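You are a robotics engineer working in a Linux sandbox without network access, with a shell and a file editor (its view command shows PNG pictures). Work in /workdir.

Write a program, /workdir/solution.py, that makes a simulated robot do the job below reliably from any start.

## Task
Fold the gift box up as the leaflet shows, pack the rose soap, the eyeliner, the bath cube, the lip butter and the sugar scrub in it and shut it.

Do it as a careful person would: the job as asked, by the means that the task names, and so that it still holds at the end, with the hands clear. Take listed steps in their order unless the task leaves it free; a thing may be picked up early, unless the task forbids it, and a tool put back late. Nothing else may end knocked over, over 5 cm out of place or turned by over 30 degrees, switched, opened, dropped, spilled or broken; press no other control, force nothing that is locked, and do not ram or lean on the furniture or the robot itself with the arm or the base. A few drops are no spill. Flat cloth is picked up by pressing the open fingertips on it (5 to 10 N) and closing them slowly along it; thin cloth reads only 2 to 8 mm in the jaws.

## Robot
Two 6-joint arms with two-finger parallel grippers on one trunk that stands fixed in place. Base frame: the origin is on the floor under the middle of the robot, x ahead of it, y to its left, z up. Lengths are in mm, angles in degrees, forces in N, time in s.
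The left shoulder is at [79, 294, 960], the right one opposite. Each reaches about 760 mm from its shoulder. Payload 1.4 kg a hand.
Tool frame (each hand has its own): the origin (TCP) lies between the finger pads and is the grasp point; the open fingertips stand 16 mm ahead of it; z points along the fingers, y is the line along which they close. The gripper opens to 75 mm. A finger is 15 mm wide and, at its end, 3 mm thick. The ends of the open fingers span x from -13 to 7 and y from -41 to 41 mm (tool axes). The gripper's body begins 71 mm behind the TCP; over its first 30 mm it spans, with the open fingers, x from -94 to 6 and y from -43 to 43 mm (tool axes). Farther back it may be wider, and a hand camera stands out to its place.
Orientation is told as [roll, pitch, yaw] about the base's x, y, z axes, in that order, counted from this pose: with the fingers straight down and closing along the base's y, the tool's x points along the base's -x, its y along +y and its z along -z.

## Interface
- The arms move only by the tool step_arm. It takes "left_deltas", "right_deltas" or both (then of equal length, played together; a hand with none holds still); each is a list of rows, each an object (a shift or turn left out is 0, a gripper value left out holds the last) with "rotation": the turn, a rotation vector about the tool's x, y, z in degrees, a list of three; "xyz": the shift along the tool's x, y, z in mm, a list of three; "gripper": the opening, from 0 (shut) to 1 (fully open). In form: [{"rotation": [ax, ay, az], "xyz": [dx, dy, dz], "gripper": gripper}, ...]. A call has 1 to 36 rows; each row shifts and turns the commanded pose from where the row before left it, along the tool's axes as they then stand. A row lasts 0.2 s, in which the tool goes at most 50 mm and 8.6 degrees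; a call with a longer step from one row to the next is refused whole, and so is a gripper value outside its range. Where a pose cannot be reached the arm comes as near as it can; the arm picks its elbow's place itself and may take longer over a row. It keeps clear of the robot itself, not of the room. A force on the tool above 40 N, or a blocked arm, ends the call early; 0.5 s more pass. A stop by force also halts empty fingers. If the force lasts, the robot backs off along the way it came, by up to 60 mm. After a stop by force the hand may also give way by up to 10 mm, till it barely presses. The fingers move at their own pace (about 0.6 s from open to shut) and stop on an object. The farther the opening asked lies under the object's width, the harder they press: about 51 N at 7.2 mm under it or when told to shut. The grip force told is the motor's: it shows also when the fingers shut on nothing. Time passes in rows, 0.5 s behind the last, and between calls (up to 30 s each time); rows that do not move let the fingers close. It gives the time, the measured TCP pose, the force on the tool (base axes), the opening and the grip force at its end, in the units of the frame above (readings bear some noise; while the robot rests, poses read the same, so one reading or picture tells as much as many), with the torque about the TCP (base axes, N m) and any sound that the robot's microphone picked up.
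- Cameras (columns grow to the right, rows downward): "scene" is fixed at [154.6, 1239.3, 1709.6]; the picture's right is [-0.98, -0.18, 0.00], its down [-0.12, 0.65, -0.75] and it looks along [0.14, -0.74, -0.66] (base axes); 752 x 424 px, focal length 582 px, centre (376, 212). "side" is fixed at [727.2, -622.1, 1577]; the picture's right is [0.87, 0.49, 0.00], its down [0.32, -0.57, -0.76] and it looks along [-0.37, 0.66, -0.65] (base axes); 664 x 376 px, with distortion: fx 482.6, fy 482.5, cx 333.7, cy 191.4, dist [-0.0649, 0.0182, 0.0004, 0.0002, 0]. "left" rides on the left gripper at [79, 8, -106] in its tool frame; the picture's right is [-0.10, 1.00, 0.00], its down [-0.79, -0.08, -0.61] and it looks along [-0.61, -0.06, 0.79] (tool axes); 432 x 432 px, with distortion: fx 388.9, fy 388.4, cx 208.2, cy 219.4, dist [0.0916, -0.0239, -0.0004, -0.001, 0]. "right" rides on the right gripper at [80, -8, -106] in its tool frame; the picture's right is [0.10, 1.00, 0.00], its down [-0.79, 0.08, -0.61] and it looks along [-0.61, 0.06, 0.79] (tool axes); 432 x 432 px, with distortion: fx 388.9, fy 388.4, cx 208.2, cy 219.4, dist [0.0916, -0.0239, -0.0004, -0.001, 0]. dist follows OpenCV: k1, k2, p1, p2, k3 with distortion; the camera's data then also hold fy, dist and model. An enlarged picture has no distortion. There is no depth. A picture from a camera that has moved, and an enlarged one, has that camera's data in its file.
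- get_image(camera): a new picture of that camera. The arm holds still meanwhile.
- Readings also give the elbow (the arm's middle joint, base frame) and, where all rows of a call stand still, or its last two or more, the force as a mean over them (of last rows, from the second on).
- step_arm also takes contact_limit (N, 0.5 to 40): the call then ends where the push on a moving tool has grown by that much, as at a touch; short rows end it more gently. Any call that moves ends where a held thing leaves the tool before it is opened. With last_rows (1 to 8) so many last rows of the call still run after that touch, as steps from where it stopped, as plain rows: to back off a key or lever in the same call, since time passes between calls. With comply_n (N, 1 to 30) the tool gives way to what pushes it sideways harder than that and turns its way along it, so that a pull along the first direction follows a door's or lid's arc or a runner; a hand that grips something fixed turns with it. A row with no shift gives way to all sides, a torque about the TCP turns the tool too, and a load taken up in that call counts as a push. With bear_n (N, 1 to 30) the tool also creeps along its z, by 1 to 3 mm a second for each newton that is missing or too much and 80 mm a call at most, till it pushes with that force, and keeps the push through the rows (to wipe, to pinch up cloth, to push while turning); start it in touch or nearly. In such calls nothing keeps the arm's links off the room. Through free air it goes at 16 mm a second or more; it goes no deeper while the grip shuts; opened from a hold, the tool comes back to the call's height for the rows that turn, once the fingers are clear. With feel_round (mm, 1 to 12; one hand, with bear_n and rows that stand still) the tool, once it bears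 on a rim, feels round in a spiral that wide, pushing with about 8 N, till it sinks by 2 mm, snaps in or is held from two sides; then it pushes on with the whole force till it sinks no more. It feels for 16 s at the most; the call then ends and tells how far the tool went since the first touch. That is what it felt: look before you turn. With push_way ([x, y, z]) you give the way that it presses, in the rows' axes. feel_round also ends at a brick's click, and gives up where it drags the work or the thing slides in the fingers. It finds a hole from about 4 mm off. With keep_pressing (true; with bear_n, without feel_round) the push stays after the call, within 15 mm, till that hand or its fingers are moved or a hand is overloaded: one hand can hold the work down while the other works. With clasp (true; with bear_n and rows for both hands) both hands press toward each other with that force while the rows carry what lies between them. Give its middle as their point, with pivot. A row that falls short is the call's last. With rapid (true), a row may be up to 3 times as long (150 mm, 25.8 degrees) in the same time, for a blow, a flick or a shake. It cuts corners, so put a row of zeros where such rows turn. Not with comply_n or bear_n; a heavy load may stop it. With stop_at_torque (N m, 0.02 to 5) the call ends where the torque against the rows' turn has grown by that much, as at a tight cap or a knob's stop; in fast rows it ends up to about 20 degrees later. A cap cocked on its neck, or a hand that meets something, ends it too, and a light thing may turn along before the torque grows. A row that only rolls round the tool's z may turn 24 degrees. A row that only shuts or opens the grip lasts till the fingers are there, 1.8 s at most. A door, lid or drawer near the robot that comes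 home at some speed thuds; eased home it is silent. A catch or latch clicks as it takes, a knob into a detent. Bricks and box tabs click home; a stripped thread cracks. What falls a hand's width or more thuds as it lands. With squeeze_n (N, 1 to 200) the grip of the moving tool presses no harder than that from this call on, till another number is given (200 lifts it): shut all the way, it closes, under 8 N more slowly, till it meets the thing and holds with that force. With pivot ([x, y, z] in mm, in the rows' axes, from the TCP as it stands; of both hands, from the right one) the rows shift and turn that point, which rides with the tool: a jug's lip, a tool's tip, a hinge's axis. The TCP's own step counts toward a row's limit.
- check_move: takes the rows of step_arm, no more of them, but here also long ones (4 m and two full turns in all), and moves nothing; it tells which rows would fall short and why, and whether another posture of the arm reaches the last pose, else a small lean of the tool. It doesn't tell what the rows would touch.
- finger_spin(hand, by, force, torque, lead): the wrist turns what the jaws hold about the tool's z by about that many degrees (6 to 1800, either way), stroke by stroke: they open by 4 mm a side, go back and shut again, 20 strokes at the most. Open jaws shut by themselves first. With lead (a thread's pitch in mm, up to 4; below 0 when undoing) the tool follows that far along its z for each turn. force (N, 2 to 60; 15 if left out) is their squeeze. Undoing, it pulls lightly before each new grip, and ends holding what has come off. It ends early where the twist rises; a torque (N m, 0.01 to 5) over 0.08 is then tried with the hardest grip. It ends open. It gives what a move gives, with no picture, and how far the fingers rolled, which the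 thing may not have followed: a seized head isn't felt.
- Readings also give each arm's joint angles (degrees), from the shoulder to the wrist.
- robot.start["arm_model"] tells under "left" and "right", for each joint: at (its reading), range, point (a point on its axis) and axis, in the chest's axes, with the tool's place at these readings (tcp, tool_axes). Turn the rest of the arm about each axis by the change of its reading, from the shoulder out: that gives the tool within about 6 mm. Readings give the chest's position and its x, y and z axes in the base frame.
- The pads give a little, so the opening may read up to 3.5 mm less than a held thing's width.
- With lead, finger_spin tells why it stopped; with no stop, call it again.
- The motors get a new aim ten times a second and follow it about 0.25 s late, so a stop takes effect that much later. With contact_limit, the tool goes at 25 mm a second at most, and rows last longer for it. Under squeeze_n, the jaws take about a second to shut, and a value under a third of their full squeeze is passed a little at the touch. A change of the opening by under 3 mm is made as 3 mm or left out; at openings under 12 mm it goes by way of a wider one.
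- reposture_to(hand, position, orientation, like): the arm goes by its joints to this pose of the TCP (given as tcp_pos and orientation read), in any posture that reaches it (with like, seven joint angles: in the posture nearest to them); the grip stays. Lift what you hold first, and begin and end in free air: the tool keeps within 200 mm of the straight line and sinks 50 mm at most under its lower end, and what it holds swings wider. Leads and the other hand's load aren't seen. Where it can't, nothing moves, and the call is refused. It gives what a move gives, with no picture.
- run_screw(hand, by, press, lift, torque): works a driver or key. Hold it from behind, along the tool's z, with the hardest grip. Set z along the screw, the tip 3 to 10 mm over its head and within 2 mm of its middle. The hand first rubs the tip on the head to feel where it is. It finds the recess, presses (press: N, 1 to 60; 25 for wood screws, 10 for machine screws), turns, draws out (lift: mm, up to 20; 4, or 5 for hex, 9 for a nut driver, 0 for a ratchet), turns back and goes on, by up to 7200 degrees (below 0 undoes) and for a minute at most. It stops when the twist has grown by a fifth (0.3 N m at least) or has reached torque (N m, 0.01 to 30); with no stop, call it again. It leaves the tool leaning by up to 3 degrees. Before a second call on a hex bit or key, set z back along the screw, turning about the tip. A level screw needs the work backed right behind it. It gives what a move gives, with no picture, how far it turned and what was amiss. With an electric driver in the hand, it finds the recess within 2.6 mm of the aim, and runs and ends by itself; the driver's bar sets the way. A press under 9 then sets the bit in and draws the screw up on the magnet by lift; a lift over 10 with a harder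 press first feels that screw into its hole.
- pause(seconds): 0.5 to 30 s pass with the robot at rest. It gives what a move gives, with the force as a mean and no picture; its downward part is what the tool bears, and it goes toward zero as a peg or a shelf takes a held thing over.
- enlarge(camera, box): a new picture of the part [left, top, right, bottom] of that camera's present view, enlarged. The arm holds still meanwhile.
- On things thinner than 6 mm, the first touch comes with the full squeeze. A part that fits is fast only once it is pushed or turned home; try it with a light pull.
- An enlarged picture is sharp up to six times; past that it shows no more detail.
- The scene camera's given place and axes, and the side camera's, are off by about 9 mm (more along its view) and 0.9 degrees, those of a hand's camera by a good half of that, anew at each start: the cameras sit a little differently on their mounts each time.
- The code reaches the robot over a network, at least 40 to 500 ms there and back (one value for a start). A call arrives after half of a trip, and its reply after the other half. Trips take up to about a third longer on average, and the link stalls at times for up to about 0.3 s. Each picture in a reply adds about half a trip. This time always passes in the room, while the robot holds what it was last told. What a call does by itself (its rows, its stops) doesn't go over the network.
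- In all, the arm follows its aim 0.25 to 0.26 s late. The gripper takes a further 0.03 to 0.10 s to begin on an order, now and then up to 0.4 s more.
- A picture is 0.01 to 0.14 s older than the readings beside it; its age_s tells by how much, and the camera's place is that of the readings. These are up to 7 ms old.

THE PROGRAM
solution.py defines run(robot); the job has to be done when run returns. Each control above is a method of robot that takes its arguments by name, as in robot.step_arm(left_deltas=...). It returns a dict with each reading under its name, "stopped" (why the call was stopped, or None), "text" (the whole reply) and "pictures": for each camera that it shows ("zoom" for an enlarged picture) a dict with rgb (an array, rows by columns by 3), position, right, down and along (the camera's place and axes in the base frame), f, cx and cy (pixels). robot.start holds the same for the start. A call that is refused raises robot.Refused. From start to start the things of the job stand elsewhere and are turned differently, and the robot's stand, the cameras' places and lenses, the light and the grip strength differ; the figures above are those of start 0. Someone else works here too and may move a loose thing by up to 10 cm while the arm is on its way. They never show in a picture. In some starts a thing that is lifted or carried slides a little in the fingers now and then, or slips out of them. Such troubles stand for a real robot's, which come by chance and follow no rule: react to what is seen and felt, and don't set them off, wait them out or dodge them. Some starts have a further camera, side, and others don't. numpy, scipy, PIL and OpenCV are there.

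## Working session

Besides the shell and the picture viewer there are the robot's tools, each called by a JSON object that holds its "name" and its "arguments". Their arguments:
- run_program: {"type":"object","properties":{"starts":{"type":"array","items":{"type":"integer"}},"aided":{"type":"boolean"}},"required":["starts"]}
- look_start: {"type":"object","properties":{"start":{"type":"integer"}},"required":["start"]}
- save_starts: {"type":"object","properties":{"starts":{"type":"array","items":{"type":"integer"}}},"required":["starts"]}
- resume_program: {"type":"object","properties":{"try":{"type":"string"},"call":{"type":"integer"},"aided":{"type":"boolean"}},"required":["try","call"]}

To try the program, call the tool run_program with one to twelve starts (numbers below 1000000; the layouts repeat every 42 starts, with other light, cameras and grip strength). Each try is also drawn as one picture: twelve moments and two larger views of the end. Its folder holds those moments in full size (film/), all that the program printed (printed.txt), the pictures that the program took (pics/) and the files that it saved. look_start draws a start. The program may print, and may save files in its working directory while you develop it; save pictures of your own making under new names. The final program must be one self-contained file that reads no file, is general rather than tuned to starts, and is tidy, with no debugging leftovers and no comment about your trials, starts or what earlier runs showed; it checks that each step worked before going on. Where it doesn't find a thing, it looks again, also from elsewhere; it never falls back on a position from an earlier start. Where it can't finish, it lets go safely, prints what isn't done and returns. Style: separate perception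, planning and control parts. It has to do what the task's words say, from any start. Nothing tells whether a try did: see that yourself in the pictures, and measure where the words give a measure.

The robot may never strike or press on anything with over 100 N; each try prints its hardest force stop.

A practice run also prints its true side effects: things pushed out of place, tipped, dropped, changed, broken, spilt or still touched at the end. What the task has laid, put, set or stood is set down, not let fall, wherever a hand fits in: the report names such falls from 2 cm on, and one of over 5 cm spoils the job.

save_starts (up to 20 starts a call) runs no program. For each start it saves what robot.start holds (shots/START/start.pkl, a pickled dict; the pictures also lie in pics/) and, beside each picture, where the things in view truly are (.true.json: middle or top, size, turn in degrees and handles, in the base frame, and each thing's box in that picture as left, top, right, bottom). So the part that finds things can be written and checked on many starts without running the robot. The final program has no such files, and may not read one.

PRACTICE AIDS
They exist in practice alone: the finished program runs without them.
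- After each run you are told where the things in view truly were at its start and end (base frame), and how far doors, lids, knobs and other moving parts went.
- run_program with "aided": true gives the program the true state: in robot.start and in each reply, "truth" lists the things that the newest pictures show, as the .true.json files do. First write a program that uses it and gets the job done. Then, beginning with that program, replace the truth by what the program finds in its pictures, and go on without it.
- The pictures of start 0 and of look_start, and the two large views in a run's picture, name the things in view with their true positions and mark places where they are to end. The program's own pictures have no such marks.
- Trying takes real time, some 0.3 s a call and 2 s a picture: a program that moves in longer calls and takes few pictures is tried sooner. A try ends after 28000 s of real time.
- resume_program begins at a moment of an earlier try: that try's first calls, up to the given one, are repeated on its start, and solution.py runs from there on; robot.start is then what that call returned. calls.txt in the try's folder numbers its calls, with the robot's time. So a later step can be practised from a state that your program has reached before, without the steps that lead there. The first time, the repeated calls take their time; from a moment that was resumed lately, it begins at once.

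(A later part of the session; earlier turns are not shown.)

```bash
cd /workdir; cat src/a_geometry.py src/b_robot.py src/c_box.py
```

```text
"""Fold the gift box, pack the five gifts and shut it.

The file has five parts: geometry, models (robot and box), perception, planning and control.
Lengths are in mm, angles in degrees, forces in N.
"""
import copy
import itertools
import re
from dataclasses import dataclass, field, replace

import cv2
import numpy as np
from scipy import linalg, ndimage, spatial

# ======================================================================================
# Geometry
# ======================================================================================

X, Y, UP = np.eye(3)
TABLE_Z = 740.0


def unit(v):
    v = np.asarray(v, float)
    return v / np.linalg.norm(v, axis=-1, keepdims=True)


def cross(a, b):
    return np.array([a[1] * b[2] - a[2] * b[1], a[2] * b[0] - a[0] * b[2], a[0] * b[1] - a[1] * b[0]])


def sind(angle):
    return np.sin(np.radians(angle))


def cosd(angle):
    return np.cos(np.radians(angle))


def wrap(angle, period=360.0):
    return (angle + period / 2) % period - period / 2


def turn(vector):
    """Rotation matrix of a rotation vector."""
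    return cv2.Rodrigues(np.radians(np.asarray(vector, float)))[0]


def turn_vector(rotation):
    return np.degrees(cv2.Rodrigues(np.ascontiguousarray(rotation))[0].ravel())


def heading(angle):
    return np.array([cosd(angle), sind(angle), 0.0])


def bearing(v):
    return np.degrees(np.arctan2(v[1], v[0]))


def flat(p, z=0.0):
    return np.array([p[0], p[1], z], float)


def polygon_planes(polygon):
    """Outward normals and offsets of the sides of a convex polygon."""
    polygon = np.asarray(polygon, float)
    step = np.roll(polygon, -1, 0) - polygon
    normals = unit(np.stack([step[:, 1], -step[:, 0]], 1))
    normals *= np.sign(((polygon - polygon.mean(0)) * normals).sum(1))[:, None]
    return normals, (normals * polygon).sum(1)


def sample_image(image, pixels):
    """Bilinear values of an image at pixel places of any shape."""
    places = np.asarray(pixels, np.float32).reshape(-1, 2)
    count = len(places)
    places = np.pad(places, ((0, -count % 1024 + 1024 * (count == 0)), (0, 0))).reshape(-1, 1024, 2)
    values = cv2.remap(image, places, None, cv2.INTER_LINEAR, borderMode=cv2.BORDER_REPLICATE)
    return values.reshape(-1, *image.shape[2:])[:count].reshape(np.shape(pixels)[:-1] + image.shape[2:])


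def grid(centre, reach, step):
    """All places within `reach` of a centre, `step` apart on each axis."""
    return np.array(list(itertools.product(*[c + s * np.arange(-round(r / s), round(r / s) + 1)
                                             for c, r, s in zip(centre, reach, step)])))


def put(points, places):
    """Points, given in a thing's own axes, for each of its places (x, y, yaw): places x points x 3."""
    places = np.asarray(places, float)[..., None, :]
    c, s = cosd(places[..., 2]), sind(places[..., 2])
    x, y, z = np.asarray(points, float).T
    return np.stack([places[..., 0] + c * x - s * y, places[..., 1] + s * x + c * y, z + 0 * c], -1)


def beyond_box(points, low, high):
    """Distance of points to an axis-parallel box, negative inside."""
    out = np.maximum(low - points, points - high)
    return np.linalg.norm(np.maximum(out, 0), axis=-1) + np.minimum(out.max(-1), 0)


@dataclass(frozen=True, eq=False)
class Pose:
    """A hand's pose: the point between its fingertips and its axes (z along the fingers, y across the jaws)."""
    point: np.ndarray
    axes: np.ndarray

    @classmethod
    def placing(cls, local, at, axes):
        """The pose that brings a point of the hand to a place."""
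        return cls(at - axes @ local, axes)

    def at(self, local):
        return self.point + self.axes @ local

    def shifted(self, shift):
        return Pose(self.point + shift, self.axes)

    def backed(self, distance):
        return self.shifted(-distance * self.axes[:, 2])

    def turned(self, vector, about):
        rotation = turn(vector)
        return Pose(about + rotation @ (self.point - about), rotation @ self.axes)

    def gap(self, other):
        """Distance and angle to another pose."""
        return np.linalg.norm(other.point - self.point), np.linalg.norm(turn_vector(self.axes.T @ other.axes))

    def toward(self, other, share):
        return Pose(self.point + share * (other.point - self.point),
                    self.axes @ turn(share * turn_vector(self.axes.T @ other.axes)))


def hand_axes(across, tilt=0.0, lean=0.0, flip=1):
    """Axes of a hand that points down and closes along `across`.

    `tilt` swings the wrist away from `across`, `lean` swings it toward the hand's camera,
    and `flip` (1 or -1) picks the side on which the camera stands.
    """
    y = flip * across
    upright = np.stack([cross(y, -UP), y, -UP], 1)
    return turn(cross(across, UP) * tilt) @ upright @ turn(-Y * lean)


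@dataclass(frozen=True, eq=False)
class Camera:
    """A pinhole camera; the columns of `axes` are its right, down and along directions."""
    position: np.ndarray
    axes: np.ndarray
    focal: np.ndarray
    centre: np.ndarray
    dist: np.ndarray
    size: np.ndarray

    @classmethod
    def of(cls, picture):
        axes = np.stack([picture[k] for k in ("right", "down", "along")], 1).astype(float)
        u, _, vt = np.linalg.svd(axes)
        return cls(np.array(picture["position"], float), u @ vt,
                   np.array([picture["f"], picture.get("fy", picture["f"])], float),
                   np.array([picture["cx"], picture["cy"]], float),
                   np.array(picture.get("dist", np.zeros(5)), float),
                   np.array(picture["rgb"].shape[1::-1]))

    def placed(self, position, axes):
        return replace(self, position=position, axes=axes)

    def nudged(self, change):
        """The camera shifted and turned by six numbers in its own axes."""
        return self.placed(self.position + self.axes @ change[:3], self.axes @ turn(change[3:]))

    def depth(self, points):
        return (points - self.position) @ self.axes[:, 2]

    def project(self, points):
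        local = (points - self.position) @ self.axes
        xy = local[..., :2] / np.maximum(local[..., 2:], 1.0)
        if self.dist.any():
            k1, k2, p1, p2, k3 = self.dist
            x, y = xy[..., 0], xy[..., 1]
            r2 = np.minimum(x * x + y * y, 1.5)
            gain = 1 + r2 * (k1 + r2 * (k2 + r2 * k3))
            xy = np.stack([x * gain + 2 * p1 * x * y + p2 * (r2 + 2 * x * x),
                           y * gain + p1 * (r2 + 2 * y * y) + 2 * p2 * x * y], -1)
        return xy * self.focal + self.centre

    def rays(self, pixels):
        pixels = np.asarray(pixels, float)
        matrix = np.array([[self.focal[0], 0, self.centre[0]], [0, self.focal[1], self.centre[1]], [0, 0, 1]])
        xy = cv2.undistortPoints(pixels.reshape(-1, 1, 2), matrix, self.dist).reshape(pixels.shape)
        return np.concatenate([xy, np.ones_like(xy[..., :1])], -1) @ self.axes.T

    def on_level(self, pixels, z):
        rays = self.rays(pixels)
        return self.position + rays * ((z - self.position[2]) / np.minimum(rays[..., 2:], -1e-3))

    def frame(self, points, border):
        """The part of the picture (left, top, right, bottom) around some points."""
        pixels = self.project(points)
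        return np.clip([pixels.min(0) - border, pixels.max(0) + border], 0, self.size - 1).astype(int).ravel().tolist()

    def shows(self, pixels, border=2.0):
        return ((pixels > border) & (pixels < self.size - 1 - border)).all(-1)


# ======================================================================================
# Models: the robot
# ======================================================================================
# An arm is described in its zero posture, with the upper arm upright and the hand pointing ahead.

SIGN = {"left": 1, "right": -1}
OTHER = {"left": "right", "right": "left"}
JAWS = 75.0
TIP_AHEAD = 16.0
ZERO_JOINTS = np.array([0.0, 0.0, 90.0, 0.0, 90.0, 0.0])
JOINT_LOW = np.array([-148.0, -88.0, 22.0, -88.0, 2.0, -118.0])
JOINT_HIGH = np.array([173.0, 118.0, 175.0, 88.0, 178.0, 118.0])
JOINT_POINTS = np.array([[60, 0, -40.9], [80, 0, 0], [80, 0, 264], [325, 0, 324], [399, 0, 363.5], [434.3, 0, 324]])
JOINT_AXES = {side: np.array([[0, 0, -s], Y, Y, Y, [0, 0, s], [-s, 0, 0]], float) for side, s in SIGN.items()}
ZERO_HAND = Pose(np.array([565.3 + TIP_AHEAD, 0.0, 280.0]), np.array([[0.0, 0, 1], [0, 1, 0], [-1, 0, 0]]))
SHOULDER = {side: np.array([60.0, 300.0 * s, 960.0]) for side, s in SIGN.items()}
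LENS = {side: np.array([79.5, 8.0 * s, -122.0]) for side, s in SIGN.items()}
LENS_ALONG = {side: unit([-0.61, -0.06 * s, 0.79]) for side, s in SIGN.items()}
MASSES = ((1, (80, 0, 132), 1.3), (2, (200, 0, 320), 1.0), (3, (380, 0, 350), 0.46), (4, (420, 0, 324), 0.35),
          (5, (495, 0, 322), 1.1))
MOTOR_GIVE = np.degrees(1 / np.array([300.0, 350.0, 300.0, 20.0, 10.0, 13.0]))  # degrees for each N m
GEAR_GIVE = np.array([0.12, 0.04, 0.07, 0.45, 0.57, 0.31])  # the part that the readings don't show
_SPIN = {side: np.array([np.cross(np.eye(3), a) for a in axes]) for side, axes in JOINT_AXES.items()}


def link_frames(side, joints):
    """Rotation and origin of the six links, for one posture or many."""
    joints = np.asarray(joints, float)
    angles = np.radians(joints - ZERO_JOINTS)[..., None, None]
    turns = np.eye(3) + np.sin(angles) * _SPIN[side] + (1 - np.cos(angles)) * (_SPIN[side] @ _SPIN[side])
    rotation, origin = np.eye(3), SHOULDER[side] * [0, 1, 1]
    rotations, origins = [], []
    for i, point in enumerate(JOINT_POINTS):
        turned = rotation @ turns[..., i, :, :]
        rotation, origin = turned, origin + (rotation - turned) @ point
        rotations.append(rotation)
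        origins.append(origin)
    return np.stack(rotations, -3), np.stack(origins, -2)


def hand_pose(side, joints):
    rotations, origins = link_frames(side, joints)
    return Pose(origins[5] + rotations[5] @ ZERO_HAND.point, rotations[5] @ ZERO_HAND.axes)


def joint_lines(side, joints):
    """Axis of each joint and a point on it."""
    rotations, origins = link_frames(side, joints)
    return (np.einsum("nij,nj->ni", rotations, JOINT_AXES[side]),
            origins + np.einsum("nij,nj->ni", rotations, JOINT_POINTS))


def joint_torques(side, joints, force, at):
    axes, points = joint_lines(side, joints)
    return (axes * np.cross(at - points, force)).sum(1) / 1000


def sag(side, joints):
    """How far the joints give under the arm's own weight."""
    rotations, origins = link_frames(side, joints)
    return GEAR_GIVE * sum(joint_torques(side, joints, -9.81 * mass * UP, origins[link] + rotations[link] @ centre)
                           * (np.arange(6) <= link) for link, centre, mass in MASSES)


def solve_joints(side, pose):
    """The joint angles for a pose; beyond the arm's reach they lie outside their range."""
    upper, fore, crook = 264.0, np.hypot(245, 60), np.degrees(np.arctan2(60, 245))
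    wrist = pose.at([-44.0, 0.0, -166.3 - TIP_AHEAD]) - SHOULDER[side]
    yaw = bearing(wrist)
    m = turn(-UP * yaw) @ pose.axes @ ZERO_HAND.axes.T
    pitch = np.degrees(np.arctan2(-m[2, 0], m[0, 0]))
    swing = np.degrees(np.arcsin(np.clip(m[1, 0], -1, 1)))
    roll = np.degrees(np.arctan2(-m[1, 2], m[1, 1]))
    ahead, up = np.hypot(wrist[0], wrist[1]) - 20 - 74 * cosd(pitch), wrist[2] + 74 * sind(pitch)
    span = np.clip(np.hypot(ahead, up), 20, upper + fore - 0.01)
    shoulder = np.degrees(np.arctan2(ahead, up) - np.arccos((upper**2 + span**2 - fore**2) / (2 * upper * span)))
    elbow = 180 + crook - np.degrees(np.arccos((upper**2 + fore**2 - span**2) / (2 * upper * fore)))
    elbow -= (np.hypot(ahead, up) - span) / 4
    s = SIGN[side]
    return np.array([-s * yaw, shoulder, elbow, pitch - shoulder - elbow + 90, 90 + s * swing, -s * roll])


def joint_room(joints):
    """How far the tightest joint is from its limit."""
    return np.minimum(joints - JOINT_LOW, JOINT_HIGH - joints).min(-1)


def _spheres():
    """Rows of link, centre, radius, jaw (-1, 1, or 0 for none) and part."""
    rows = [(0, (60, 0, -55), 48), (1, (80, 0, 0), 55), *[(1, (80, 0, z), 40) for z in (70, 130, 190)],
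            (2, (80, 0, 264), 58), (2, (125, 0, 315), 48), *[(2, (x, 0, 324), 36) for x in (185, 230, 275)],
            (3, (325, 0, 324), 48), (3, (360, 0, 360), 38), (3, (399, 0, 392), 45), (4, (408, 0, 324), 40)]
    rows = [(link, centre, radius, 0, 0 if link < 2 else 1) for link, centre, radius in rows]
    body = [((-44, 0, -132), 33), ((85, 0, -128), 25), ((52, 0, -130), 13), ((22, 0, -128), 14)]
    body += [((x, y, -103), 20) for x in (-76, -44, -12) for y in (-26, 0, 26)]
    rows += [(5, ZERO_HAND.at(centre), radius, 0, 2) for centre, radius in body]
    for jaw in (-1, 1):
        for depth, radius, places in ((3, 3, (4, -4)), (14, 4, (3, -6, -14)), (28, 5, (2, -8, -17, -26)),
                                      (44, 7, (0, -12, -24, -37)), (62, 11, (-3, -19, -35, -52)),
                                      (80, 13, (-8, -32, -56, -80))):
            rows += [(5, ZERO_HAND.at([x, jaw * (radius - 1), -depth]), radius, jaw, 4 if depth < 70 else 3)
                     for x in places]
    return [np.array(column) for column in zip(*rows)]


SPHERE_LINK, SPHERE_CENTRE, RADII, SPHERE_JAW, SPHERE_PART = _spheres()
UPPER_ARM, HAND, FINGERS = SPHERE_PART == 0, SPHERE_PART >= 2, SPHERE_PART == 4


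def arm_spheres(side, joints, opening):
    """Centres of the spheres that cover an arm, for one posture or many."""
    rotations, origins = link_frames(side, joints)
    centres = SPHERE_CENTRE + (np.asarray(opening, float)[..., None] * SPHERE_JAW / 2)[..., None] * Y
    return origins[..., SPHERE_LINK, :] + (rotations[..., SPHERE_LINK, :, :] @ centres[..., None])[..., 0]


class ArmModel:
    """An arm as it truly is. Its errors: shift (3) and tilt (2) of its foot, and an offset for each joint.

    Postures are given as the motors read them.
    """
    USUAL_SAG = np.array([0.0, 0.35, 0.45, 0.15, 0.0, 0.0])

    def __init__(self, side, errors):
        self.side, self.offsets = side, errors[5:11]
        self.tilt = turn(flat(errors[3:5]))
        self.shift = errors[:3] + SHOULDER[side] - self.tilt @ SHOULDER[side]

    def _placed(self, points):
        return points @ self.tilt.T + self.shift

    def _joints(self, posture):
        return posture + self.offsets + sag(self.side, posture)

    def pose(self, posture):
        pose = hand_pose(self.side, self._joints(posture))
        return Pose(self._placed(pose.point), self.tilt @ pose.axes)

    def spheres(self, postures, opening):
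        return self._placed(arm_spheres(self.side, postures + self.offsets + self.USUAL_SAG, opening))

    def twists(self, posture):
        """The twist (turn, shift) by which each error moves the hand."""
        axes, points = joint_lines(self.side, self._joints(posture))
        lines = [(X, SHOULDER[self.side]), (Y, SHOULDER[self.side]), *zip(axes @ self.tilt.T, self._placed(points))]
        return [[0, 0, 0, *axis] for axis in np.eye(3)] + [np.radians([*axis, *cross(at, axis)]) for axis, at in lines]

    def posture(self, pose, exact=False):
        joints = solve_joints(self.side, Pose((pose.point - self.shift) @ self.tilt, self.tilt.T @ pose.axes))
        return joints - self.offsets - (sag(self.side, joints) if exact else self.USUAL_SAG)

    def give(self, posture, force, contact):
        """How far beyond a posture the motors must aim so that a point of the hand presses with a force."""
        if not np.any(force):
            return np.zeros(6)
        return (MOTOR_GIVE + GEAR_GIVE) * joint_torques(self.side, posture, force, hand_pose(self.side, posture).at(contact))

    def stiffness(self, posture):
        """Force for each mm by which the fingertips are aimed under a level that they rest on."""
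        torques = np.array([joint_torques(self.side, posture, axis, hand_pose(self.side, posture).point) for axis in np.eye(3)])
        return np.linalg.inv(1000 * torques * np.radians(MOTOR_GIVE + GEAR_GIVE) @ torques.T)[2, 2]


def beyond_trunk(points):
    """Distance to the plate that carries the arms and to the mast on it."""
    plate = beyond_box(points, np.array([-45.0, -450, 850]), np.array([165.0, 450, 893]))
    return np.minimum(plate, np.hypot(points[..., 0] + 50, points[..., 1]) - 45)


# ======================================================================================
# Models: the box
# ======================================================================================
# The flat blank has the axes u (to the box's right) and v (to its back); w is across the card.

CARD = 3.0
FLOOR_Z = TABLE_Z + CARD


@dataclass(frozen=True, eq=False)
class Panel:
    """A convex panel. Its first side is the crease to its parent; `cut` lists its cut edges as polylines."""
    parent: str
    hinge: tuple
    outward: tuple
    outline: tuple
    cut: tuple

    def mirrored(self, parent):
        def flip(points):
            return tuple((-u, v) for u, v in points)
        return Panel(parent, *flip((self.hinge, self.outward)), flip(self.outline), tuple(map(flip, self.cut)))


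def _panels():
    def both(*lines):
        return lines + tuple(tuple((-u, v) for u, v in line) for line in lines)

    def trapezium(a, b):
        return ((-a[0], a[1]), a, b, (-b[0], b[1]))

    def ear(s):
        rim = ((132.7, 84.6 * s), (132.7, 123.5 * s), (122.4, 143.5 * s), (84.4, 143.5 * s), (84.4, 84.6 * s))
        return Panel("right side", (108.0, 83.2 * s), (0, s), ((84.4, 83.2 * s), (132.7, 83.2 * s)) + rim[1:-1], (rim,))

    wing = ((77.6, 145.7), (85.9, 147.7), (94.7, 153.3), (104.6, 164.0), (113.3, 177.8), (122.2, 195.8),
            (122.2, 278.6), (77.6, 296.3))
    right = {
        "side": Panel("base", (81.5, 0.0), (1, 0), ((81.5, -84.6), (81.5, 84.6), (134.6, 84.6), (134.6, -84.6)),
                      (((134.6, -84.6), (134.6, 84.6)),)),
        "front ear": ear(-1), "back ear": ear(1),
        "wing": Panel("lid", (76.8, 237.0), (1, 0), wing[-1:] + wing[:-1], (wing,))}
    panels = {
        "base": Panel(None, (0.0, 0.0), (0, 1), trapezium((81.5, -86.5), (81.5, 86.5)), ()),
        "front": Panel("base", (0.0, -86.5), (0, -1), trapezium((82.8, -86.5), (82.8, -141.0)),
                       both(((82.8, -88.0), (82.8, -141.0)))),
        "top": Panel("front", (0.0, -139.5), (0, -1), trapezium((79.0, -139.5), (79.0, -146.3)), ()),
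        "inner": Panel("top", (0.0, -146.3), (0, -1), trapezium((79.0, -146.3), (76.0, -197.4)),
                       both(((79.0, -146.3), (76.0, -197.4), (63.0, -197.4)), ((60.1, -200.5), (29.5, -200.5)))
                       + (((26.0, -197.4), (-26.0, -197.4)),)),
        "back": Panel("base", (0.0, 86.5), (0, 1), trapezium((81.7, 86.5), (81.7, 139.8)),
                      both(((81.7, 88.0), (81.7, 139.8)))),
        "lid": Panel("back", (0.0, 139.5), (0, 1), trapezium((77.4, 139.5), (77.4, 302.4)), ()),
        "tuck": Panel("lid", (0.0, 302.4), (0, 1), trapezium((72.1, 302.4), (60.5, 347.3)),
                      (((72.1, 304.0), (60.5, 347.3), (-60.5, 347.3), (-72.1, 304.0)),))}
    for name, panel in right.items():
        panels["right " + name] = panel
        panels["left " + name] = panel.mirrored(panel.parent.replace("right", "left"))
    return panels


PANELS = _panels()
NAMES = list(PANELS)
INDEX = {name: i for i, name in enumerate(NAMES)}
SLOTS = [((s * 26.8, -81.7), (s * 62.5, -81.7), (s * 62.5, -78.0), (s * 26.8, -78.0)) for s in (1, -1)]
_PLANES = [polygon_planes(panel.outline) for panel in PANELS.values()]
SIDE_NORMALS = np.array([np.resize(n, (8, 2)) for n, _ in _PLANES])
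SIDE_OFFSETS = np.array([np.resize(d, 8) for _, d in _PLANES])


class Box:
    """The box's state: x, y and yaw of its base, then the angle of each crease."""

    def __init__(self, values):
        self.values = np.array(values, float)
        self.axes = turn(UP * self.values[2])
        self.centre = flat(self.values, TABLE_Z + CARD / 2)
        rotations, origins = [self.axes], [self.centre]
        for name, angle in zip(NAMES[1:], self.values[3:]):
            panel = PANELS[name]
            rotation, origin = rotations[INDEX[panel.parent]], origins[INDEX[panel.parent]]
            hinge = flat(panel.hinge)
            bent = rotation @ turn([panel.outward[1] * angle, -panel.outward[0] * angle, 0])
            rotations.append(bent)
            origins.append(origin + (rotation - bent) @ hinge)
        self.rotations, self.origins = np.array(rotations), np.array(origins)

    @classmethod
    def blank(cls, x, y, yaw):
        return cls([x, y, yaw] + [0] * (len(NAMES) - 1))

    @staticmethod
    def slot(name):
        return 2 + INDEX[name]

    def __getitem__(self, name):
        return self.values[self.slot(name)]

    @property
    def place(self):
        return self.values[:3]

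    def moved(self, place):
        return Box(np.concatenate([place, self.values[3:]]))

    def bent(self, angles):
        values = self.values.copy()
        for name, angle in angles.items():
            values[self.slot(name)] = angle
        return Box(values)

    def at(self, u, v, height=0.0):
        """A point in the base's axes, at a height over the table."""
        return flat(self.centre + self.axes @ [u, v, 0], TABLE_Z + height)

    def local(self, points):
        return (points - flat(self.centre, TABLE_Z)) @ self.axes

    def holds(self, place):
        """Whether a place lies on the box's floor."""
        return np.abs(self.local(flat(place))[:2]).max() < 78

    def on(self, name, u, v, w=0.0):
        """Where a point of the flat blank is now."""
        return self.origins[INDEX[name]] + self.rotations[INDEX[name]] @ [u, v, w]

    def carry(self, owners, points):
        return self.origins[owners] + np.einsum("nij,nj->ni", self.rotations[owners], points)

    def in_panels(self, points):
        """Points in the axes of each panel: panels x points x 3."""
        return (points[None] - self.origins[:, None]) @ self.rotations

    @staticmethod
    def beyond_outline(local):
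        """How far points, given for each panel, lie outside its outline."""
        return (local[..., :2] @ SIDE_NORMALS.transpose(0, 2, 1) - SIDE_OFFSETS[:, None]).max(-1)

    def distances(self, points):
        """Distance of points to each panel: panels x points."""
        local = self.in_panels(points)
        return np.hypot(np.maximum(self.beyond_outline(local), 0), local[..., 2]) - CARD / 2

    def crossings(self, eye, points, slack=0.0):
        """Where the rays from `eye` through points meet each panel, in mm behind the points (inf: not at all)."""
        start = self.in_panels(eye[None])
        way = self.in_panels(points) - start
        share = -start[..., 2] / np.where(np.abs(way[..., 2]) < 1e-6, 1e-6, way[..., 2])
        hit = (self.beyond_outline(start + way * share[..., None]) < slack) & (share > 0)
        return np.where(hit, (share - 1) * np.linalg.norm(points - eye, axis=1), np.inf)

    def corners(self, names=NAMES):
        return np.array([self.on(name, u, v) for name in names for u, v in PANELS[name].outline])


# ======================================================================================
# Models: the other things on the table
# ======================================================================================

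LEAFLET_SLOPE = np.array([cosd(60), 0.0, sind(60)])
LEAFLET = np.array([TABLE_Z * UP + s * 203 * Y + h * 293 * LEAFLET_SLOPE for s, h in ((-1, 0), (1, 0), (1, 1), (-1, 1))])


def beyond_leaflet(points, place):
    """Distance to the wedge that the leaflet's stand fills."""
    local = (points - flat(place, TABLE_Z)) @ turn(UP * place[2])
    depth, width, _ = LEAFLET[2]
    return np.max([local @ cross(LEAFLET_SLOPE, Y), local[..., 0] - depth - 15, np.abs(local[..., 1]) - width], 0)


@dataclass(eq=False)
class Gift:
    """A gift: its size and range of hues (none for black), and once it is found its place (x, y, yaw) and level."""
    name: str
    size: tuple
    round: bool
    hues: tuple
    place: np.ndarray = None
    level: float = TABLE_Z

    @property
    def radius(self):
        return self.size[0] / 2 if self.round else np.hypot(*self.size[:2]) / 2

    @property
    def period(self):
        return 90 if self.size[0] < 1.2 * self.size[1] else 180

    @property
    def middle(self):
        return flat(self.place, self.level + self.size[2] / 2)

    def found(self, place, level):
        """Take a new place; of the turns that look alike, the one nearest to the last is kept."""
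        if self.place is not None:
            place = flat(place, self.place[2] + (0 if self.round else wrap(place[2] - self.place[2], self.period)))
        self.place, self.level = place, level

    def rim(self):
        """Points around its foot and the outward directions there, in its own axes."""
        if self.round:
            outward = np.array([heading(angle) for angle in range(0, 360, 15)])
            return outward * self.radius, outward
        outward = np.repeat([X, Y, -X, -Y], 6, 0)
        along = np.cross(UP, outward) * np.tile(np.linspace(-0.8, 0.8, 6), 4)[:, None]
        return (outward + along) * self.size / 2, outward

    def distance(self, points):
        local = (points - flat(self.place, self.level)) @ turn(UP * self.place[2])
        if self.round:
            local = np.stack([np.hypot(local[..., 0], local[..., 1]), 0 * local[..., 0], local[..., 2]], -1)
        high = np.multiply(self.size, [0.5, 0.5, 1])
        return beyond_box(local, high * [-1, -1, 0], high)


def all_gifts():
    return [Gift("rose soap", (60, 40, 20), False, (315, 361)), Gift("eyeliner", (75, 20, 18), False, None),
            Gift("bath cube", (40, 36, 20), False, (85, 197)), Gift("lip butter", (38, 38, 19), True, (33, 70)),
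            Gift("sugar scrub", (42, 42, 20), True, (200, 232))]
```

```bash
cd /workdir; cat src/d_views.py src/e_belief.py
```

```text
# ======================================================================================
# Perception: pictures
# ======================================================================================

FINGER_CORNERS = np.array([[9, -2, 3], [9, 5, 3], [-9, -2, 3], [-9, 5, 3], [9, 29, -62], [-58, -2, -54], [-96, -2, -78],
                           [-96, 24, -78], [9, -2, -80], [9, 30, -80]], float)
FINGERTIP = np.array([7.0, 1.5, 0.0])


def between(values, low, high, soft):
    """1 well inside a range, 0 well outside it."""
    return np.clip(np.minimum(values - low, high - values) / soft + 0.5, 0, 1)


class View:
    """A picture with what the robot's joints and jaws read when it was taken."""

    def __init__(self, name, picture, postures, openings):
        self.name, self.told, self.postures, self.openings = name, Camera.of(picture), postures, openings
        if name in SIGN:
            hand = hand_pose(name, postures[name])
            self.mount = Pose((self.told.position - hand.point) @ hand.axes, hand.axes.T @ self.told.axes)
        self.rgb = cv2.GaussianBlur(picture["rgb"].astype(np.float32), (0, 0), 0.8)
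        self.tone = np.ascontiguousarray(self.rgb[..., 2])
        red, green, blue = np.moveaxis(np.log(cv2.blur(self.rgb, (3, 3)) + 8), -1, 0)
        glare = np.clip((blue - np.log(215)) / np.log(255 / 215), 0, 1) * (red > np.log(245))
        self.card = (between(red + blue - 2 * green, 0.33 - 0.2 * glare, 0.85, 0.1) * between(red - blue, -0.25, 0.45, 0.1)
                     * between(red + blue, 2 * np.log(85), np.inf, 0.5)).astype(np.float32)
        self.free = np.ones_like(self.tone)

    def camera(self, errors):
        """The camera as it truly stands, and the twist (turn, shift) by which each error moves it.

        A camera has six errors of its mount: shift and turn. A hand's camera has its arm's errors before these.
        """
        camera, twists = self.told, []
        if self.name in SIGN:
            model, posture = ArmModel(self.name, errors), self.postures[self.name]
            pose = model.pose(posture)
            camera, twists = camera.placed(pose.at(self.mount.point), pose.axes @ self.mount.axes), model.twists(posture)
        camera = camera.nudged(errors[-6:])
        twists += [[0, 0, 0, *axis] for axis in camera.axes.T]
        twists += [np.radians([*axis, *cross(camera.position, axis)]) for axis in camera.axes.T]
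        return camera, np.array(twists)

    def moved(self, postures):
        """The view that this hand's camera would have with the arms in other postures, for planning."""
        view = copy.copy(self)
        view.postures = postures
        return view

    def mask_robot(self, camera, models):
        """Mark the pixels that the robot may cover."""
        self.free = np.ones_like(self.tone)
        for side, model in models.items():
            if side == self.name:
                pose = model.pose(self.postures[side])
                for jaw in (-1, 1):
                    corners = (FINGER_CORNERS + Y * self.openings[side] / 2) * [1, jaw, 1] @ pose.axes.T + pose.point
                    outline = cv2.convexHull(camera.project(corners).astype(np.int32))
                    cv2.fillConvexPoly(self.free, outline, 0)
                    cv2.polylines(self.free, [outline], True, 0, 8)
                self.free[-int(0.2 * camera.size[1]):] = 0
                continue
            centres = model.spheres(self.postures[side], self.openings[side])
            for pixel, depth, radius in zip(camera.project(centres), camera.depth(centres), RADII):
                if depth > 40:
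                    cv2.circle(self.free, pixel.astype(int), int((radius + 10) * camera.focal[0] / depth), 0, -1)

    def usable(self, camera, pixels):
        return camera.shows(pixels) & (sample_image(self.free, pixels) > 0.99)

    def contrast(self, pixels, normals, shifts):
        """How well the picture steps from card to dark along the normals, at each shift: 0 to 1."""
        places = pixels[:, None] + shifts[..., None] * normals[:, None]
        bright, dark = (sample_image(self.tone, places + s * normals[:, None]) for s in (-1.2, 1.2))
        card = sample_image(self.card, places - 3.5 * normals[:, None])
        return (bright - dark) / (bright + 20) * np.clip(2 * card, 0, 1)

    def fingertip(self, pixel):
        """The end of a finger that stands dark against the card near a pixel, or None."""
        left, top = np.maximum(np.round(pixel).astype(int) - 28, 0)
        tone, card = (image[top:top + 56, left:left + 56] for image in (self.tone, self.card))
        if card[:4].min() < 0.3 or card[:40, [0, -1]].mean() < 0.9:
            return None
        level = (np.median(tone[:4]) + tone.min()) / 2
        count, labels = cv2.connectedComponents((tone < level).astype(np.uint8))
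        rows, columns = np.nonzero(labels)
        if count != 2 or not 6 < rows.min() < 44:
            return None
        end = rows < rows.min() + 4
        return np.array([left + columns[end].mean(), top + rows.min() - 0.5])


def rim_points(corners, inset, count=14):
    """Pairs of points just inside and just outside a convex outline."""
    inside, outside = [], []
    for a, b in zip(corners, np.roll(corners, -1, 0)):
        along, inward = unit(b - a), corners.mean(0) - a
        inward = unit(inward - along * (inward @ along))
        points = a + np.outer((np.arange(count) + 0.5) / count, b - a)
        inside.append(points + inset * inward)
        outside.append(points - inset * inward)
    return np.vstack(inside), np.vstack(outside)


def outline_scores(view, camera, image, inside, outside, places, cap=1.0):
    """For each place of a rigid thing, how much higher the image is inside its outline than outside: -1 to 1."""
    a, b = (camera.project(put(points, places)) for points in (inside, outside))
    step = np.clip((sample_image(image, a) - sample_image(image, b)) / cap, -1, 1)
    return (step * view.usable(camera, a) * view.usable(camera, b)).mean(1)


def _edge_samples():
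    """Rows of panel, point, outward direction and whether the edge is cut, every 5 mm along all edges."""
    rows = []

    def add(name, line, outward_of, cut):
        for a, b in zip(map(flat, line), map(flat, line[1:])):
            outward = unit(cross(b - a, UP))
            outward *= np.sign(outward @ outward_of(a))
            count = max(1, round(np.linalg.norm(b - a) / 5))
            rows.extend((INDEX[name], a + (b - a) * (i + 0.5) / count, outward, cut) for i in range(count))

    for name, panel in PANELS.items():
        middle = flat(np.mean(panel.outline, 0))
        for line in panel.cut:
            add(name, line, lambda point: point - middle, True)
        if panel.parent:
            add(name, panel.outline[:2], lambda point: -flat(panel.outward), False)
            add(panel.parent, panel.outline[:2], lambda point: flat(panel.outward), False)
    for slot in SLOTS:
        add("base", slot + slot[:1], lambda point: flat(np.mean(slot, 0)) - point, True)
    return [np.array(column) for column in zip(*rows)]


EDGE_PANEL, EDGE_POINT, EDGE_OUTWARD, EDGE_CUT = _edge_samples()
BELOW = np.eye(len(NAMES), dtype=bool)  # BELOW[a, b]: panel b moves with the crease of panel a
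for _name in NAMES[1:]:
    BELOW[:, INDEX[_name]] |= BELOW[:, INDEX[PANELS[_name].parent]]


@dataclass
class Edges:
    """Places where a camera should see a step from card to dark: against the room, or at a cut face."""
    panel: np.ndarray
    points: np.ndarray
    darkward: np.ndarray
    outline: np.ndarray
    cut: np.ndarray

    @classmethod
    def of(cls, box, eye, panels=slice(None)):
        chosen = np.isin(EDGE_PANEL, np.arange(len(NAMES))[panels])
        panel, cut = EDGE_PANEL[chosen], EDGE_CUT[chosen]
        middle = box.carry(panel, EDGE_POINT[chosen])
        outward = np.einsum("nij,nj->ni", box.rotations[panel], EDGE_OUTWARD[chosen])
        sight = unit(eye - middle)
        face = box.rotations[panel, :, 2]
        face = face * np.sign((face * sight).sum(1, keepdims=True))
        facing, cut_seen = (face * sight).sum(1), (outward * sight).sum(1)
        away = unit(outward * facing[:, None] - face * cut_seen[:, None] + 1e-9)
        near, far = middle + face * CARD / 2, middle - face * CARD / 2
        shown = box.crossings(eye, near - 0.5 * away, 1.0).min(0) > -4
        beyond = box.crossings(eye, np.where(cut_seen[:, None] > 0, far, near) + away * (3 - 1.7 * cut[:, None])).min(0)
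        backed = np.isfinite(box.crossings(eye, near - 3 * away).min(0))
        slot = cut & (panel == INDEX["base"])
        strip = cut & (cut_seen > 0.35)
        first = shown & backed & (strip | slot | np.isinf(beyond))
        second = shown & strip & ~slot & np.isfinite(beyond) & (beyond > 0)
        parts = ((panel, panel), (near, far), (away, -away), (np.isinf(beyond), ~strip), (cut, cut))
        return cls(*[np.concatenate([a[first], b[second]]) for a, b in parts])

    def seen(self, view, camera):
        """The edges that lie in the picture, with their pixels and normals there."""
        pixels = camera.project(self.points)
        keep = view.usable(camera, pixels) & (camera.depth(self.points) > 40)
        edges = Edges(*[values[keep] for values in vars(self).values()])
        slopes = np.stack([camera.project(edges.points + axis) - pixels[keep] for axis in np.eye(3)], -1)
        normals = unit(np.einsum("nij,nj->ni", slopes, edges.darkward) + 1e-9)
        return edges, pixels[keep], normals, np.einsum("ni,nij->nj", normals, slopes)


def box_twists(box):
    """The twist by which each of the box's values moves the panels below it."""
    twists = [[0, 0, 0, *X], [0, 0, 0, *Y], np.radians([*UP, *cross(box.centre, UP)])]
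    for name in NAMES[1:]:
        panel = PANELS[name]
        axis = box.rotations[INDEX[name]] @ cross(flat(panel.outward), UP)
        twists.append(np.radians([*axis, *cross(box.on(name, *panel.hinge), axis)]))
    return np.array(twists)


def twist_slopes(points, gradients, twists):
    """Change of measurements with given gradients when their points are moved by each twist."""
    return np.hstack([np.cross(points, gradients), gradients]) @ twists.T


# ======================================================================================
# Perception: one estimate of the box and of the errors of arms and cameras
# ======================================================================================

MOUNT_SPREAD, MOUNT_PLAY = [2.5, 3.5, 5.5, 0.4, 0.4, 0.4], [0.15, 0.15, 0.15, 0.02, 0.02, 0.02]
ARM_SPREAD = [7.0, 5.0, 2.5, 0.45, 0.7, 0.6, 0.8, 0.8, 2.6, 1.3, 2.8] + MOUNT_SPREAD
ARM_PLAY = np.array([0.1, 0.1, 0.1, 0.01, 0.01, 0.1, 0.04, 0.04, 0.1, 0.1, 0.06] + MOUNT_PLAY)
FIXED_SPREAD = [6.0, 6.0, 10.0, 0.7, 0.7, 0.7]
FIXED_PLAY = np.array([0.3, 0.3, 0.5, 0.02, 0.02, 0.02])
BOX_VALUES = 2 + len(NAMES)
_ENDS = np.cumsum([0, BOX_VALUES] + 2 * [len(ARM_SPREAD)] + 2 * [len(FIXED_SPREAD)])
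BLOCKS = {name: slice(*_ENDS[i:i + 2]) for i, name in enumerate(("box", "left", "right", "scene", "side"))}
EDGE_STEP = 0.13
DOUBT = 6.0
WIDEST = {"front": 100, "top": 95, "back": 95, "lid": 96}


class Belief:
    """Mean and covariance, refined with each picture by fitting the box's edges."""

    def __init__(self):
        spread = [200, 200, 40] + [0.2] * (BOX_VALUES - 3) + 2 * ARM_SPREAD + 2 * FIXED_SPREAD
        self.mean, self.covariance = np.zeros(len(spread)), np.diag(np.square(spread))

    @property
    def box(self):
        return Box(self.mean[:BOX_VALUES])

    def spread(self, name):
        return np.sqrt(self.covariance[Box.slot(name), Box.slot(name)])

    def model(self, side):
        return ArmModel(side, self.mean[BLOCKS[side]])

    def camera(self, view):
        return view.camera(self.mean[BLOCKS[view.name]])[0]

    def mask(self, view):
        view.mask_robot(self.camera(view), {side: self.model(side) for side in SIGN})

    def loosen(self, slots, spreads):
        self.covariance[slots, slots] += np.square(spreads)

    def expect_place(self, place, shift, yaw):
        self.mean[:3] = place
        self.loosen([0, 1, 2], [shift, shift, yaw])

    def expect_angle(self, name, angle, spread):
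        slot = Box.slot(name)
        self.mean[slot] = angle
        self.covariance[slot], self.covariance[:, slot] = 0, 0
        self.loosen(slot, spread)

    def expect(self, angles=None):
        """Allow for what a hand's work may have done to the box; `angles` gives mean and spread for some creases."""
        self.expect_place(self.box.place, 8, 3)
        self.loosen(np.arange(3, BOX_VALUES), np.where(self.mean[3:BOX_VALUES] > 8, 0.7, 0.3))
        for name, (angle, spread) in (angles or {}).items():
            self.expect_angle(name, angle, spread)

    def find_blank(self, view):
        """Search the whole table for the flat blank; tells how well it was found."""
        self.mask(view)
        camera = self.camera(view)
        rim = Edges.of(Box.blank(0, 0, 0), UP * 1e5)
        points, outward = rim.points[rim.outline][::4], rim.darkward[rim.outline][::4]
        place, score = np.array([430.0, 200, 0]), 0
        for inset, reach, step in ((22, (240, 360, 180), (30, 30, 9)), (8, (32, 32, 9), (8, 8, 3))):
            places = grid(place, reach, step)
            scores = outline_scores(view, camera, view.card, points - inset * outward, points + inset * outward, places)
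            place, score = places[scores.argmax()], scores.max()
        self.mean[:3] = place
        return score

    def update(self, view, reach=0.0):
        """Fit a picture; gives the share of the expected edges that it shows. A poor fit changes nothing.

        The box is first searched for, as far as the doubt about it goes and `reach` beyond.
        """
        self.mask(view)
        block, play = BLOCKS[view.name], ARM_PLAY if view.name in SIGN else FIXED_PLAY
        size, known = len(self.mean), copy.deepcopy(self)
        state = np.concatenate([self.mean, 0 * play])
        state[:3] = self._search_place(view, reach)
        share = 0.0
        for radius in (12, 8, 5, None, 5, 3.5, 3, 3):
            camera, twists = view.camera(state[block] + state[size:])
            box = Box(state[:BOX_VALUES])
            if radius is None:
                for name, angle in self._search_angles(view, camera, box).items():
                    known.expect_angle(name, angle, DOUBT - 1)
                    state[Box.slot(name)] = angle
                continue
            prior = np.concatenate([known.mean, 0 * play])
            weights = linalg.block_diag(np.linalg.inv(known.covariance), np.diag(play**-2))
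            edges, pixels, normals, gradients = Edges.of(box, camera.position, known.sure_panels()).seen(view, camera)
            if len(pixels) < 15:
                return 0.0
            offsets, found = self._nearest_steps(view, pixels, normals, radius)
            slopes = np.zeros((len(offsets), len(state)))
            slopes[:, :BOX_VALUES] = twist_slopes(edges.points, gradients, box_twists(box))
            slopes[:, 3:BOX_VALUES] *= BELOW[1:, edges.panel].T
            slopes[:, block] = slopes[:, size:] = -twist_slopes(edges.points, gradients, twists)
            noise = np.hypot(max(radius / 5, 0.6), np.linalg.norm(gradients, axis=1) * np.where(edges.cut, 0.25, 0.8))
            tips = self._fingertip_terms(view, camera, twists, state)
            step = np.zeros_like(state)
            for _ in range(5):
                misfit = (offsets - slopes @ step) / noise
                trust = found / (1 + (misfit / 1.5)**2)**2 / noise**2 / 5
                information = weights + slopes.T @ (slopes * trust[:, None]) + tips[0]
                step = np.linalg.solve(information, slopes.T @ (trust * offsets) + tips[1] + weights @ (prior - state))
            state += step
            if radius <= 5:
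                share = np.mean(found & (np.abs(misfit) < 2.5)) + 1e-6
        if share > 0.45:
            self.mean, self.covariance = state[:size], np.linalg.inv(information)[:size, :size]
        return share

    def promise(self, view):
        """How much a view would tell: the gain in information, and more if it shows panels that are in doubt."""
        block, box = BLOCKS[view.name], self.box
        camera, twists = view.camera(self.mean[block])
        self.mask(view)
        edges, _, _, gradients = Edges.of(box, camera.position).seen(view, camera)
        moving = twist_slopes(edges.points, gradients, box_twists(box))
        moving[:, 3:] *= BELOW[1:, edges.panel].T
        slopes = np.hstack([moving, -twist_slopes(edges.points, gradients, twists)]) / 2
        slots = np.r_[BLOCKS["box"], block]
        play = np.diag(np.r_[np.zeros(BOX_VALUES), ARM_PLAY if view.name in SIGN else FIXED_PLAY]**2)
        gain = np.linalg.slogdet(np.eye(len(slots)) + slopes.T @ slopes @ (self.covariance[np.ix_(slots, slots)] + play))[1]
        gain -= np.linalg.slogdet(np.eye(len(slots)) + slopes.T @ slopes @ play)[1]
        telling = (np.abs(moving[:, 3:]) > 0.25)[edges.cut].sum(0)
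        return gain / 2 + 2 * np.tanh(telling / 20)[self.doubts()[3:] > 2].sum()

    def doubts(self):
        """The spread of the box's values, as far as it doesn't come from the errors of arms and cameras."""
        return np.sqrt(np.diag(np.linalg.inv(np.linalg.inv(self.covariance)[:BOX_VALUES, :BOX_VALUES])))

    def sure_panels(self):
        doubtful = np.array([False] + [self.spread(name) > DOUBT for name in NAMES[1:]])
        return ~BELOW[doubtful].any(0)

    @staticmethod
    def _nearest_steps(view, pixels, normals, radius):
        shifts = np.arange(-radius - 1, radius + 1.1, 0.5)
        contrast = view.contrast(pixels, normals, shifts[None])
        best = np.clip((contrast * np.exp(-0.5 * (shifts / radius)**2)).argmax(1), 1, len(shifts) - 2)
        before, peak, after = (contrast[np.arange(len(best)), best + k] for k in (-1, 0, 1))
        fine = np.clip(0.5 * (before - after) / np.minimum(before - 2 * peak + after, -1e-6), -1, 1)
        return shifts[best] + 0.5 * fine + 0.2, peak > EDGE_STEP

    def _fingertip_terms(self, view, camera, twists, state):
        """What the fingertips in a hand's own picture tell about its camera's mount."""
        information, pull = np.zeros((len(state), len(state))), np.zeros(len(state))
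        if view.name in SIGN and view.openings[view.name] > JAWS - 3:
            block = BLOCKS[view.name]
            pose = ArmModel(view.name, state[block] + state[len(self.mean):]).pose(view.postures[view.name])
            for jaw in (-1, 1):
                tip = pose.at((FINGERTIP + Y * view.openings[view.name] / 2) * [1, jaw, 1])
                pixel = camera.project(tip)
                found = view.fingertip(pixel)
                if found is not None:
                    slopes = np.zeros((2, len(state)))
                    gradients = (camera.project(tip + np.eye(3)) - pixel).T
                    slopes[:, block.stop - 6:block.stop] = -twist_slopes(tip, gradients, twists[-6:])
                    trust = 0.2 / (1 + np.sum((found - pixel)**2) / 100)
                    information += trust * slopes.T @ slopes
                    pull += trust * slopes.T @ (found - pixel)
        return information, pull

    def _search_place(self, view, reach):
        camera, twists = view.camera(self.mean[BLOCKS[view.name]])
        box = self.box
        edges, _, _, gradients = Edges.of(box, camera.position, self.sure_panels()).seen(view, camera)
        if edges.outline.sum() < 15:
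            return box.place
        slopes = np.zeros((len(gradients), len(self.mean)))
        slopes[:, :3] = twist_slopes(edges.points, gradients, box_twists(box)[:3])
        slopes[:, BLOCKS[view.name]] = -twist_slopes(edges.points, gradients, twists)
        doubt = np.sqrt(((slopes @ self.covariance) * slopes).sum(1)) / np.linalg.norm(gradients, axis=1)
        reach = min(reach + 2.5 * np.percentile(doubt, 80), 130)
        edges = Edges.of(box, camera.position, self.sure_panels())
        chosen = np.flatnonzero(edges.outline)[::2]
        points, darkward = box.local(edges.points[chosen]) + UP * TABLE_Z, edges.darkward[chosen] @ box.axes
        place = box.place
        while reach > 3:
            step = max(reach / 6, 2)
            places = grid(place, (reach, reach, min(reach / 3.5, 25)), (step, step, step / 2.5))
            inset = 0.5 * step + 1.5
            scores = outline_scores(view, camera, view.card, points - inset * darkward, points + inset * darkward, places)
            place = places[(scores * (1 - 0.1 * np.linalg.norm((places - place)[:, :2], axis=1) / reach)).argmax()]
            reach = 1.5 * step if step > 2 else 0
        return place

    def _search_angles(self, view, camera, box):
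        """Try each crease that is in doubt, or that the picture doesn't bear out, through its range.

        Gives the angles at which the picture clearly shows them.
        """
        found = {}
        for name in NAMES[1:]:
            panels, spread = BELOW[INDEX[name]], self.spread(name)
            present = edge_support(view, camera, box, panels)
            if spread <= DOUBT and present > -2:
                continue
            local = (box.corners(np.array(NAMES)[panels]) - box.on(name, *PANELS[name].hinge)) @ box.rotations[INDEX[name]]
            step = np.degrees(2.5 / np.hypot(local @ flat(PANELS[name].outward), local[:, 2]).max())
            angles = np.arange(0, WIDEST.get(name, 125), step)
            scores = np.array([edge_support(view, camera, bent, panels) + area_support(view, camera, bent)
                               for bent in (box.bent({name: angle}) for angle in angles)])
            scores -= np.minimum(((angles - box[name]) / (spread + 3))**2, 3 if spread > DOUBT else 7)
            best = angles[scores.argmax()]
            lead = scores.max() - scores[np.abs(angles - best) > 4 * step].max()
            if (lead > 1.5 and edge_support(view, camera, box.bent({name: best}), panels) > 2.5
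                    and (spread > DOUBT or abs(best - box[name]) > step) and name != "top"):
                found[name], box = best, box.bent({name: best})
        return found


def edge_support(view, camera, box, panels):
    """How many more of the edges of some panels a picture shows than it lacks."""
    edges, pixels, normals, gradients = Edges.of(box, camera.position, panels).seen(view, camera)
    shifts = np.outer(0.7 + 1.5 * np.linalg.norm(gradients, axis=1), np.linspace(-1, 1, 7))
    steps = view.contrast(pixels, normals, shifts).max(1)
    return np.sum((np.clip(steps / (2 * EDGE_STEP), 0, 1) - 0.55) * np.where(edges.cut, 1, 0.6))


def area_support(view, camera, box):
    """How well the box covers what has the colour of card, and nothing else."""
    covered = np.zeros_like(view.card)
    for name in NAMES:
        corners = box.corners([name])
        if camera.depth(corners).min() > 10:
            cv2.fillConvexPoly(covered, camera.project(corners).astype(np.int32), 1)
    return np.sum(covered * view.free * (view.card - 0.35)) * (camera.depth(box.centre) / camera.focal[0])**2 / 120
```

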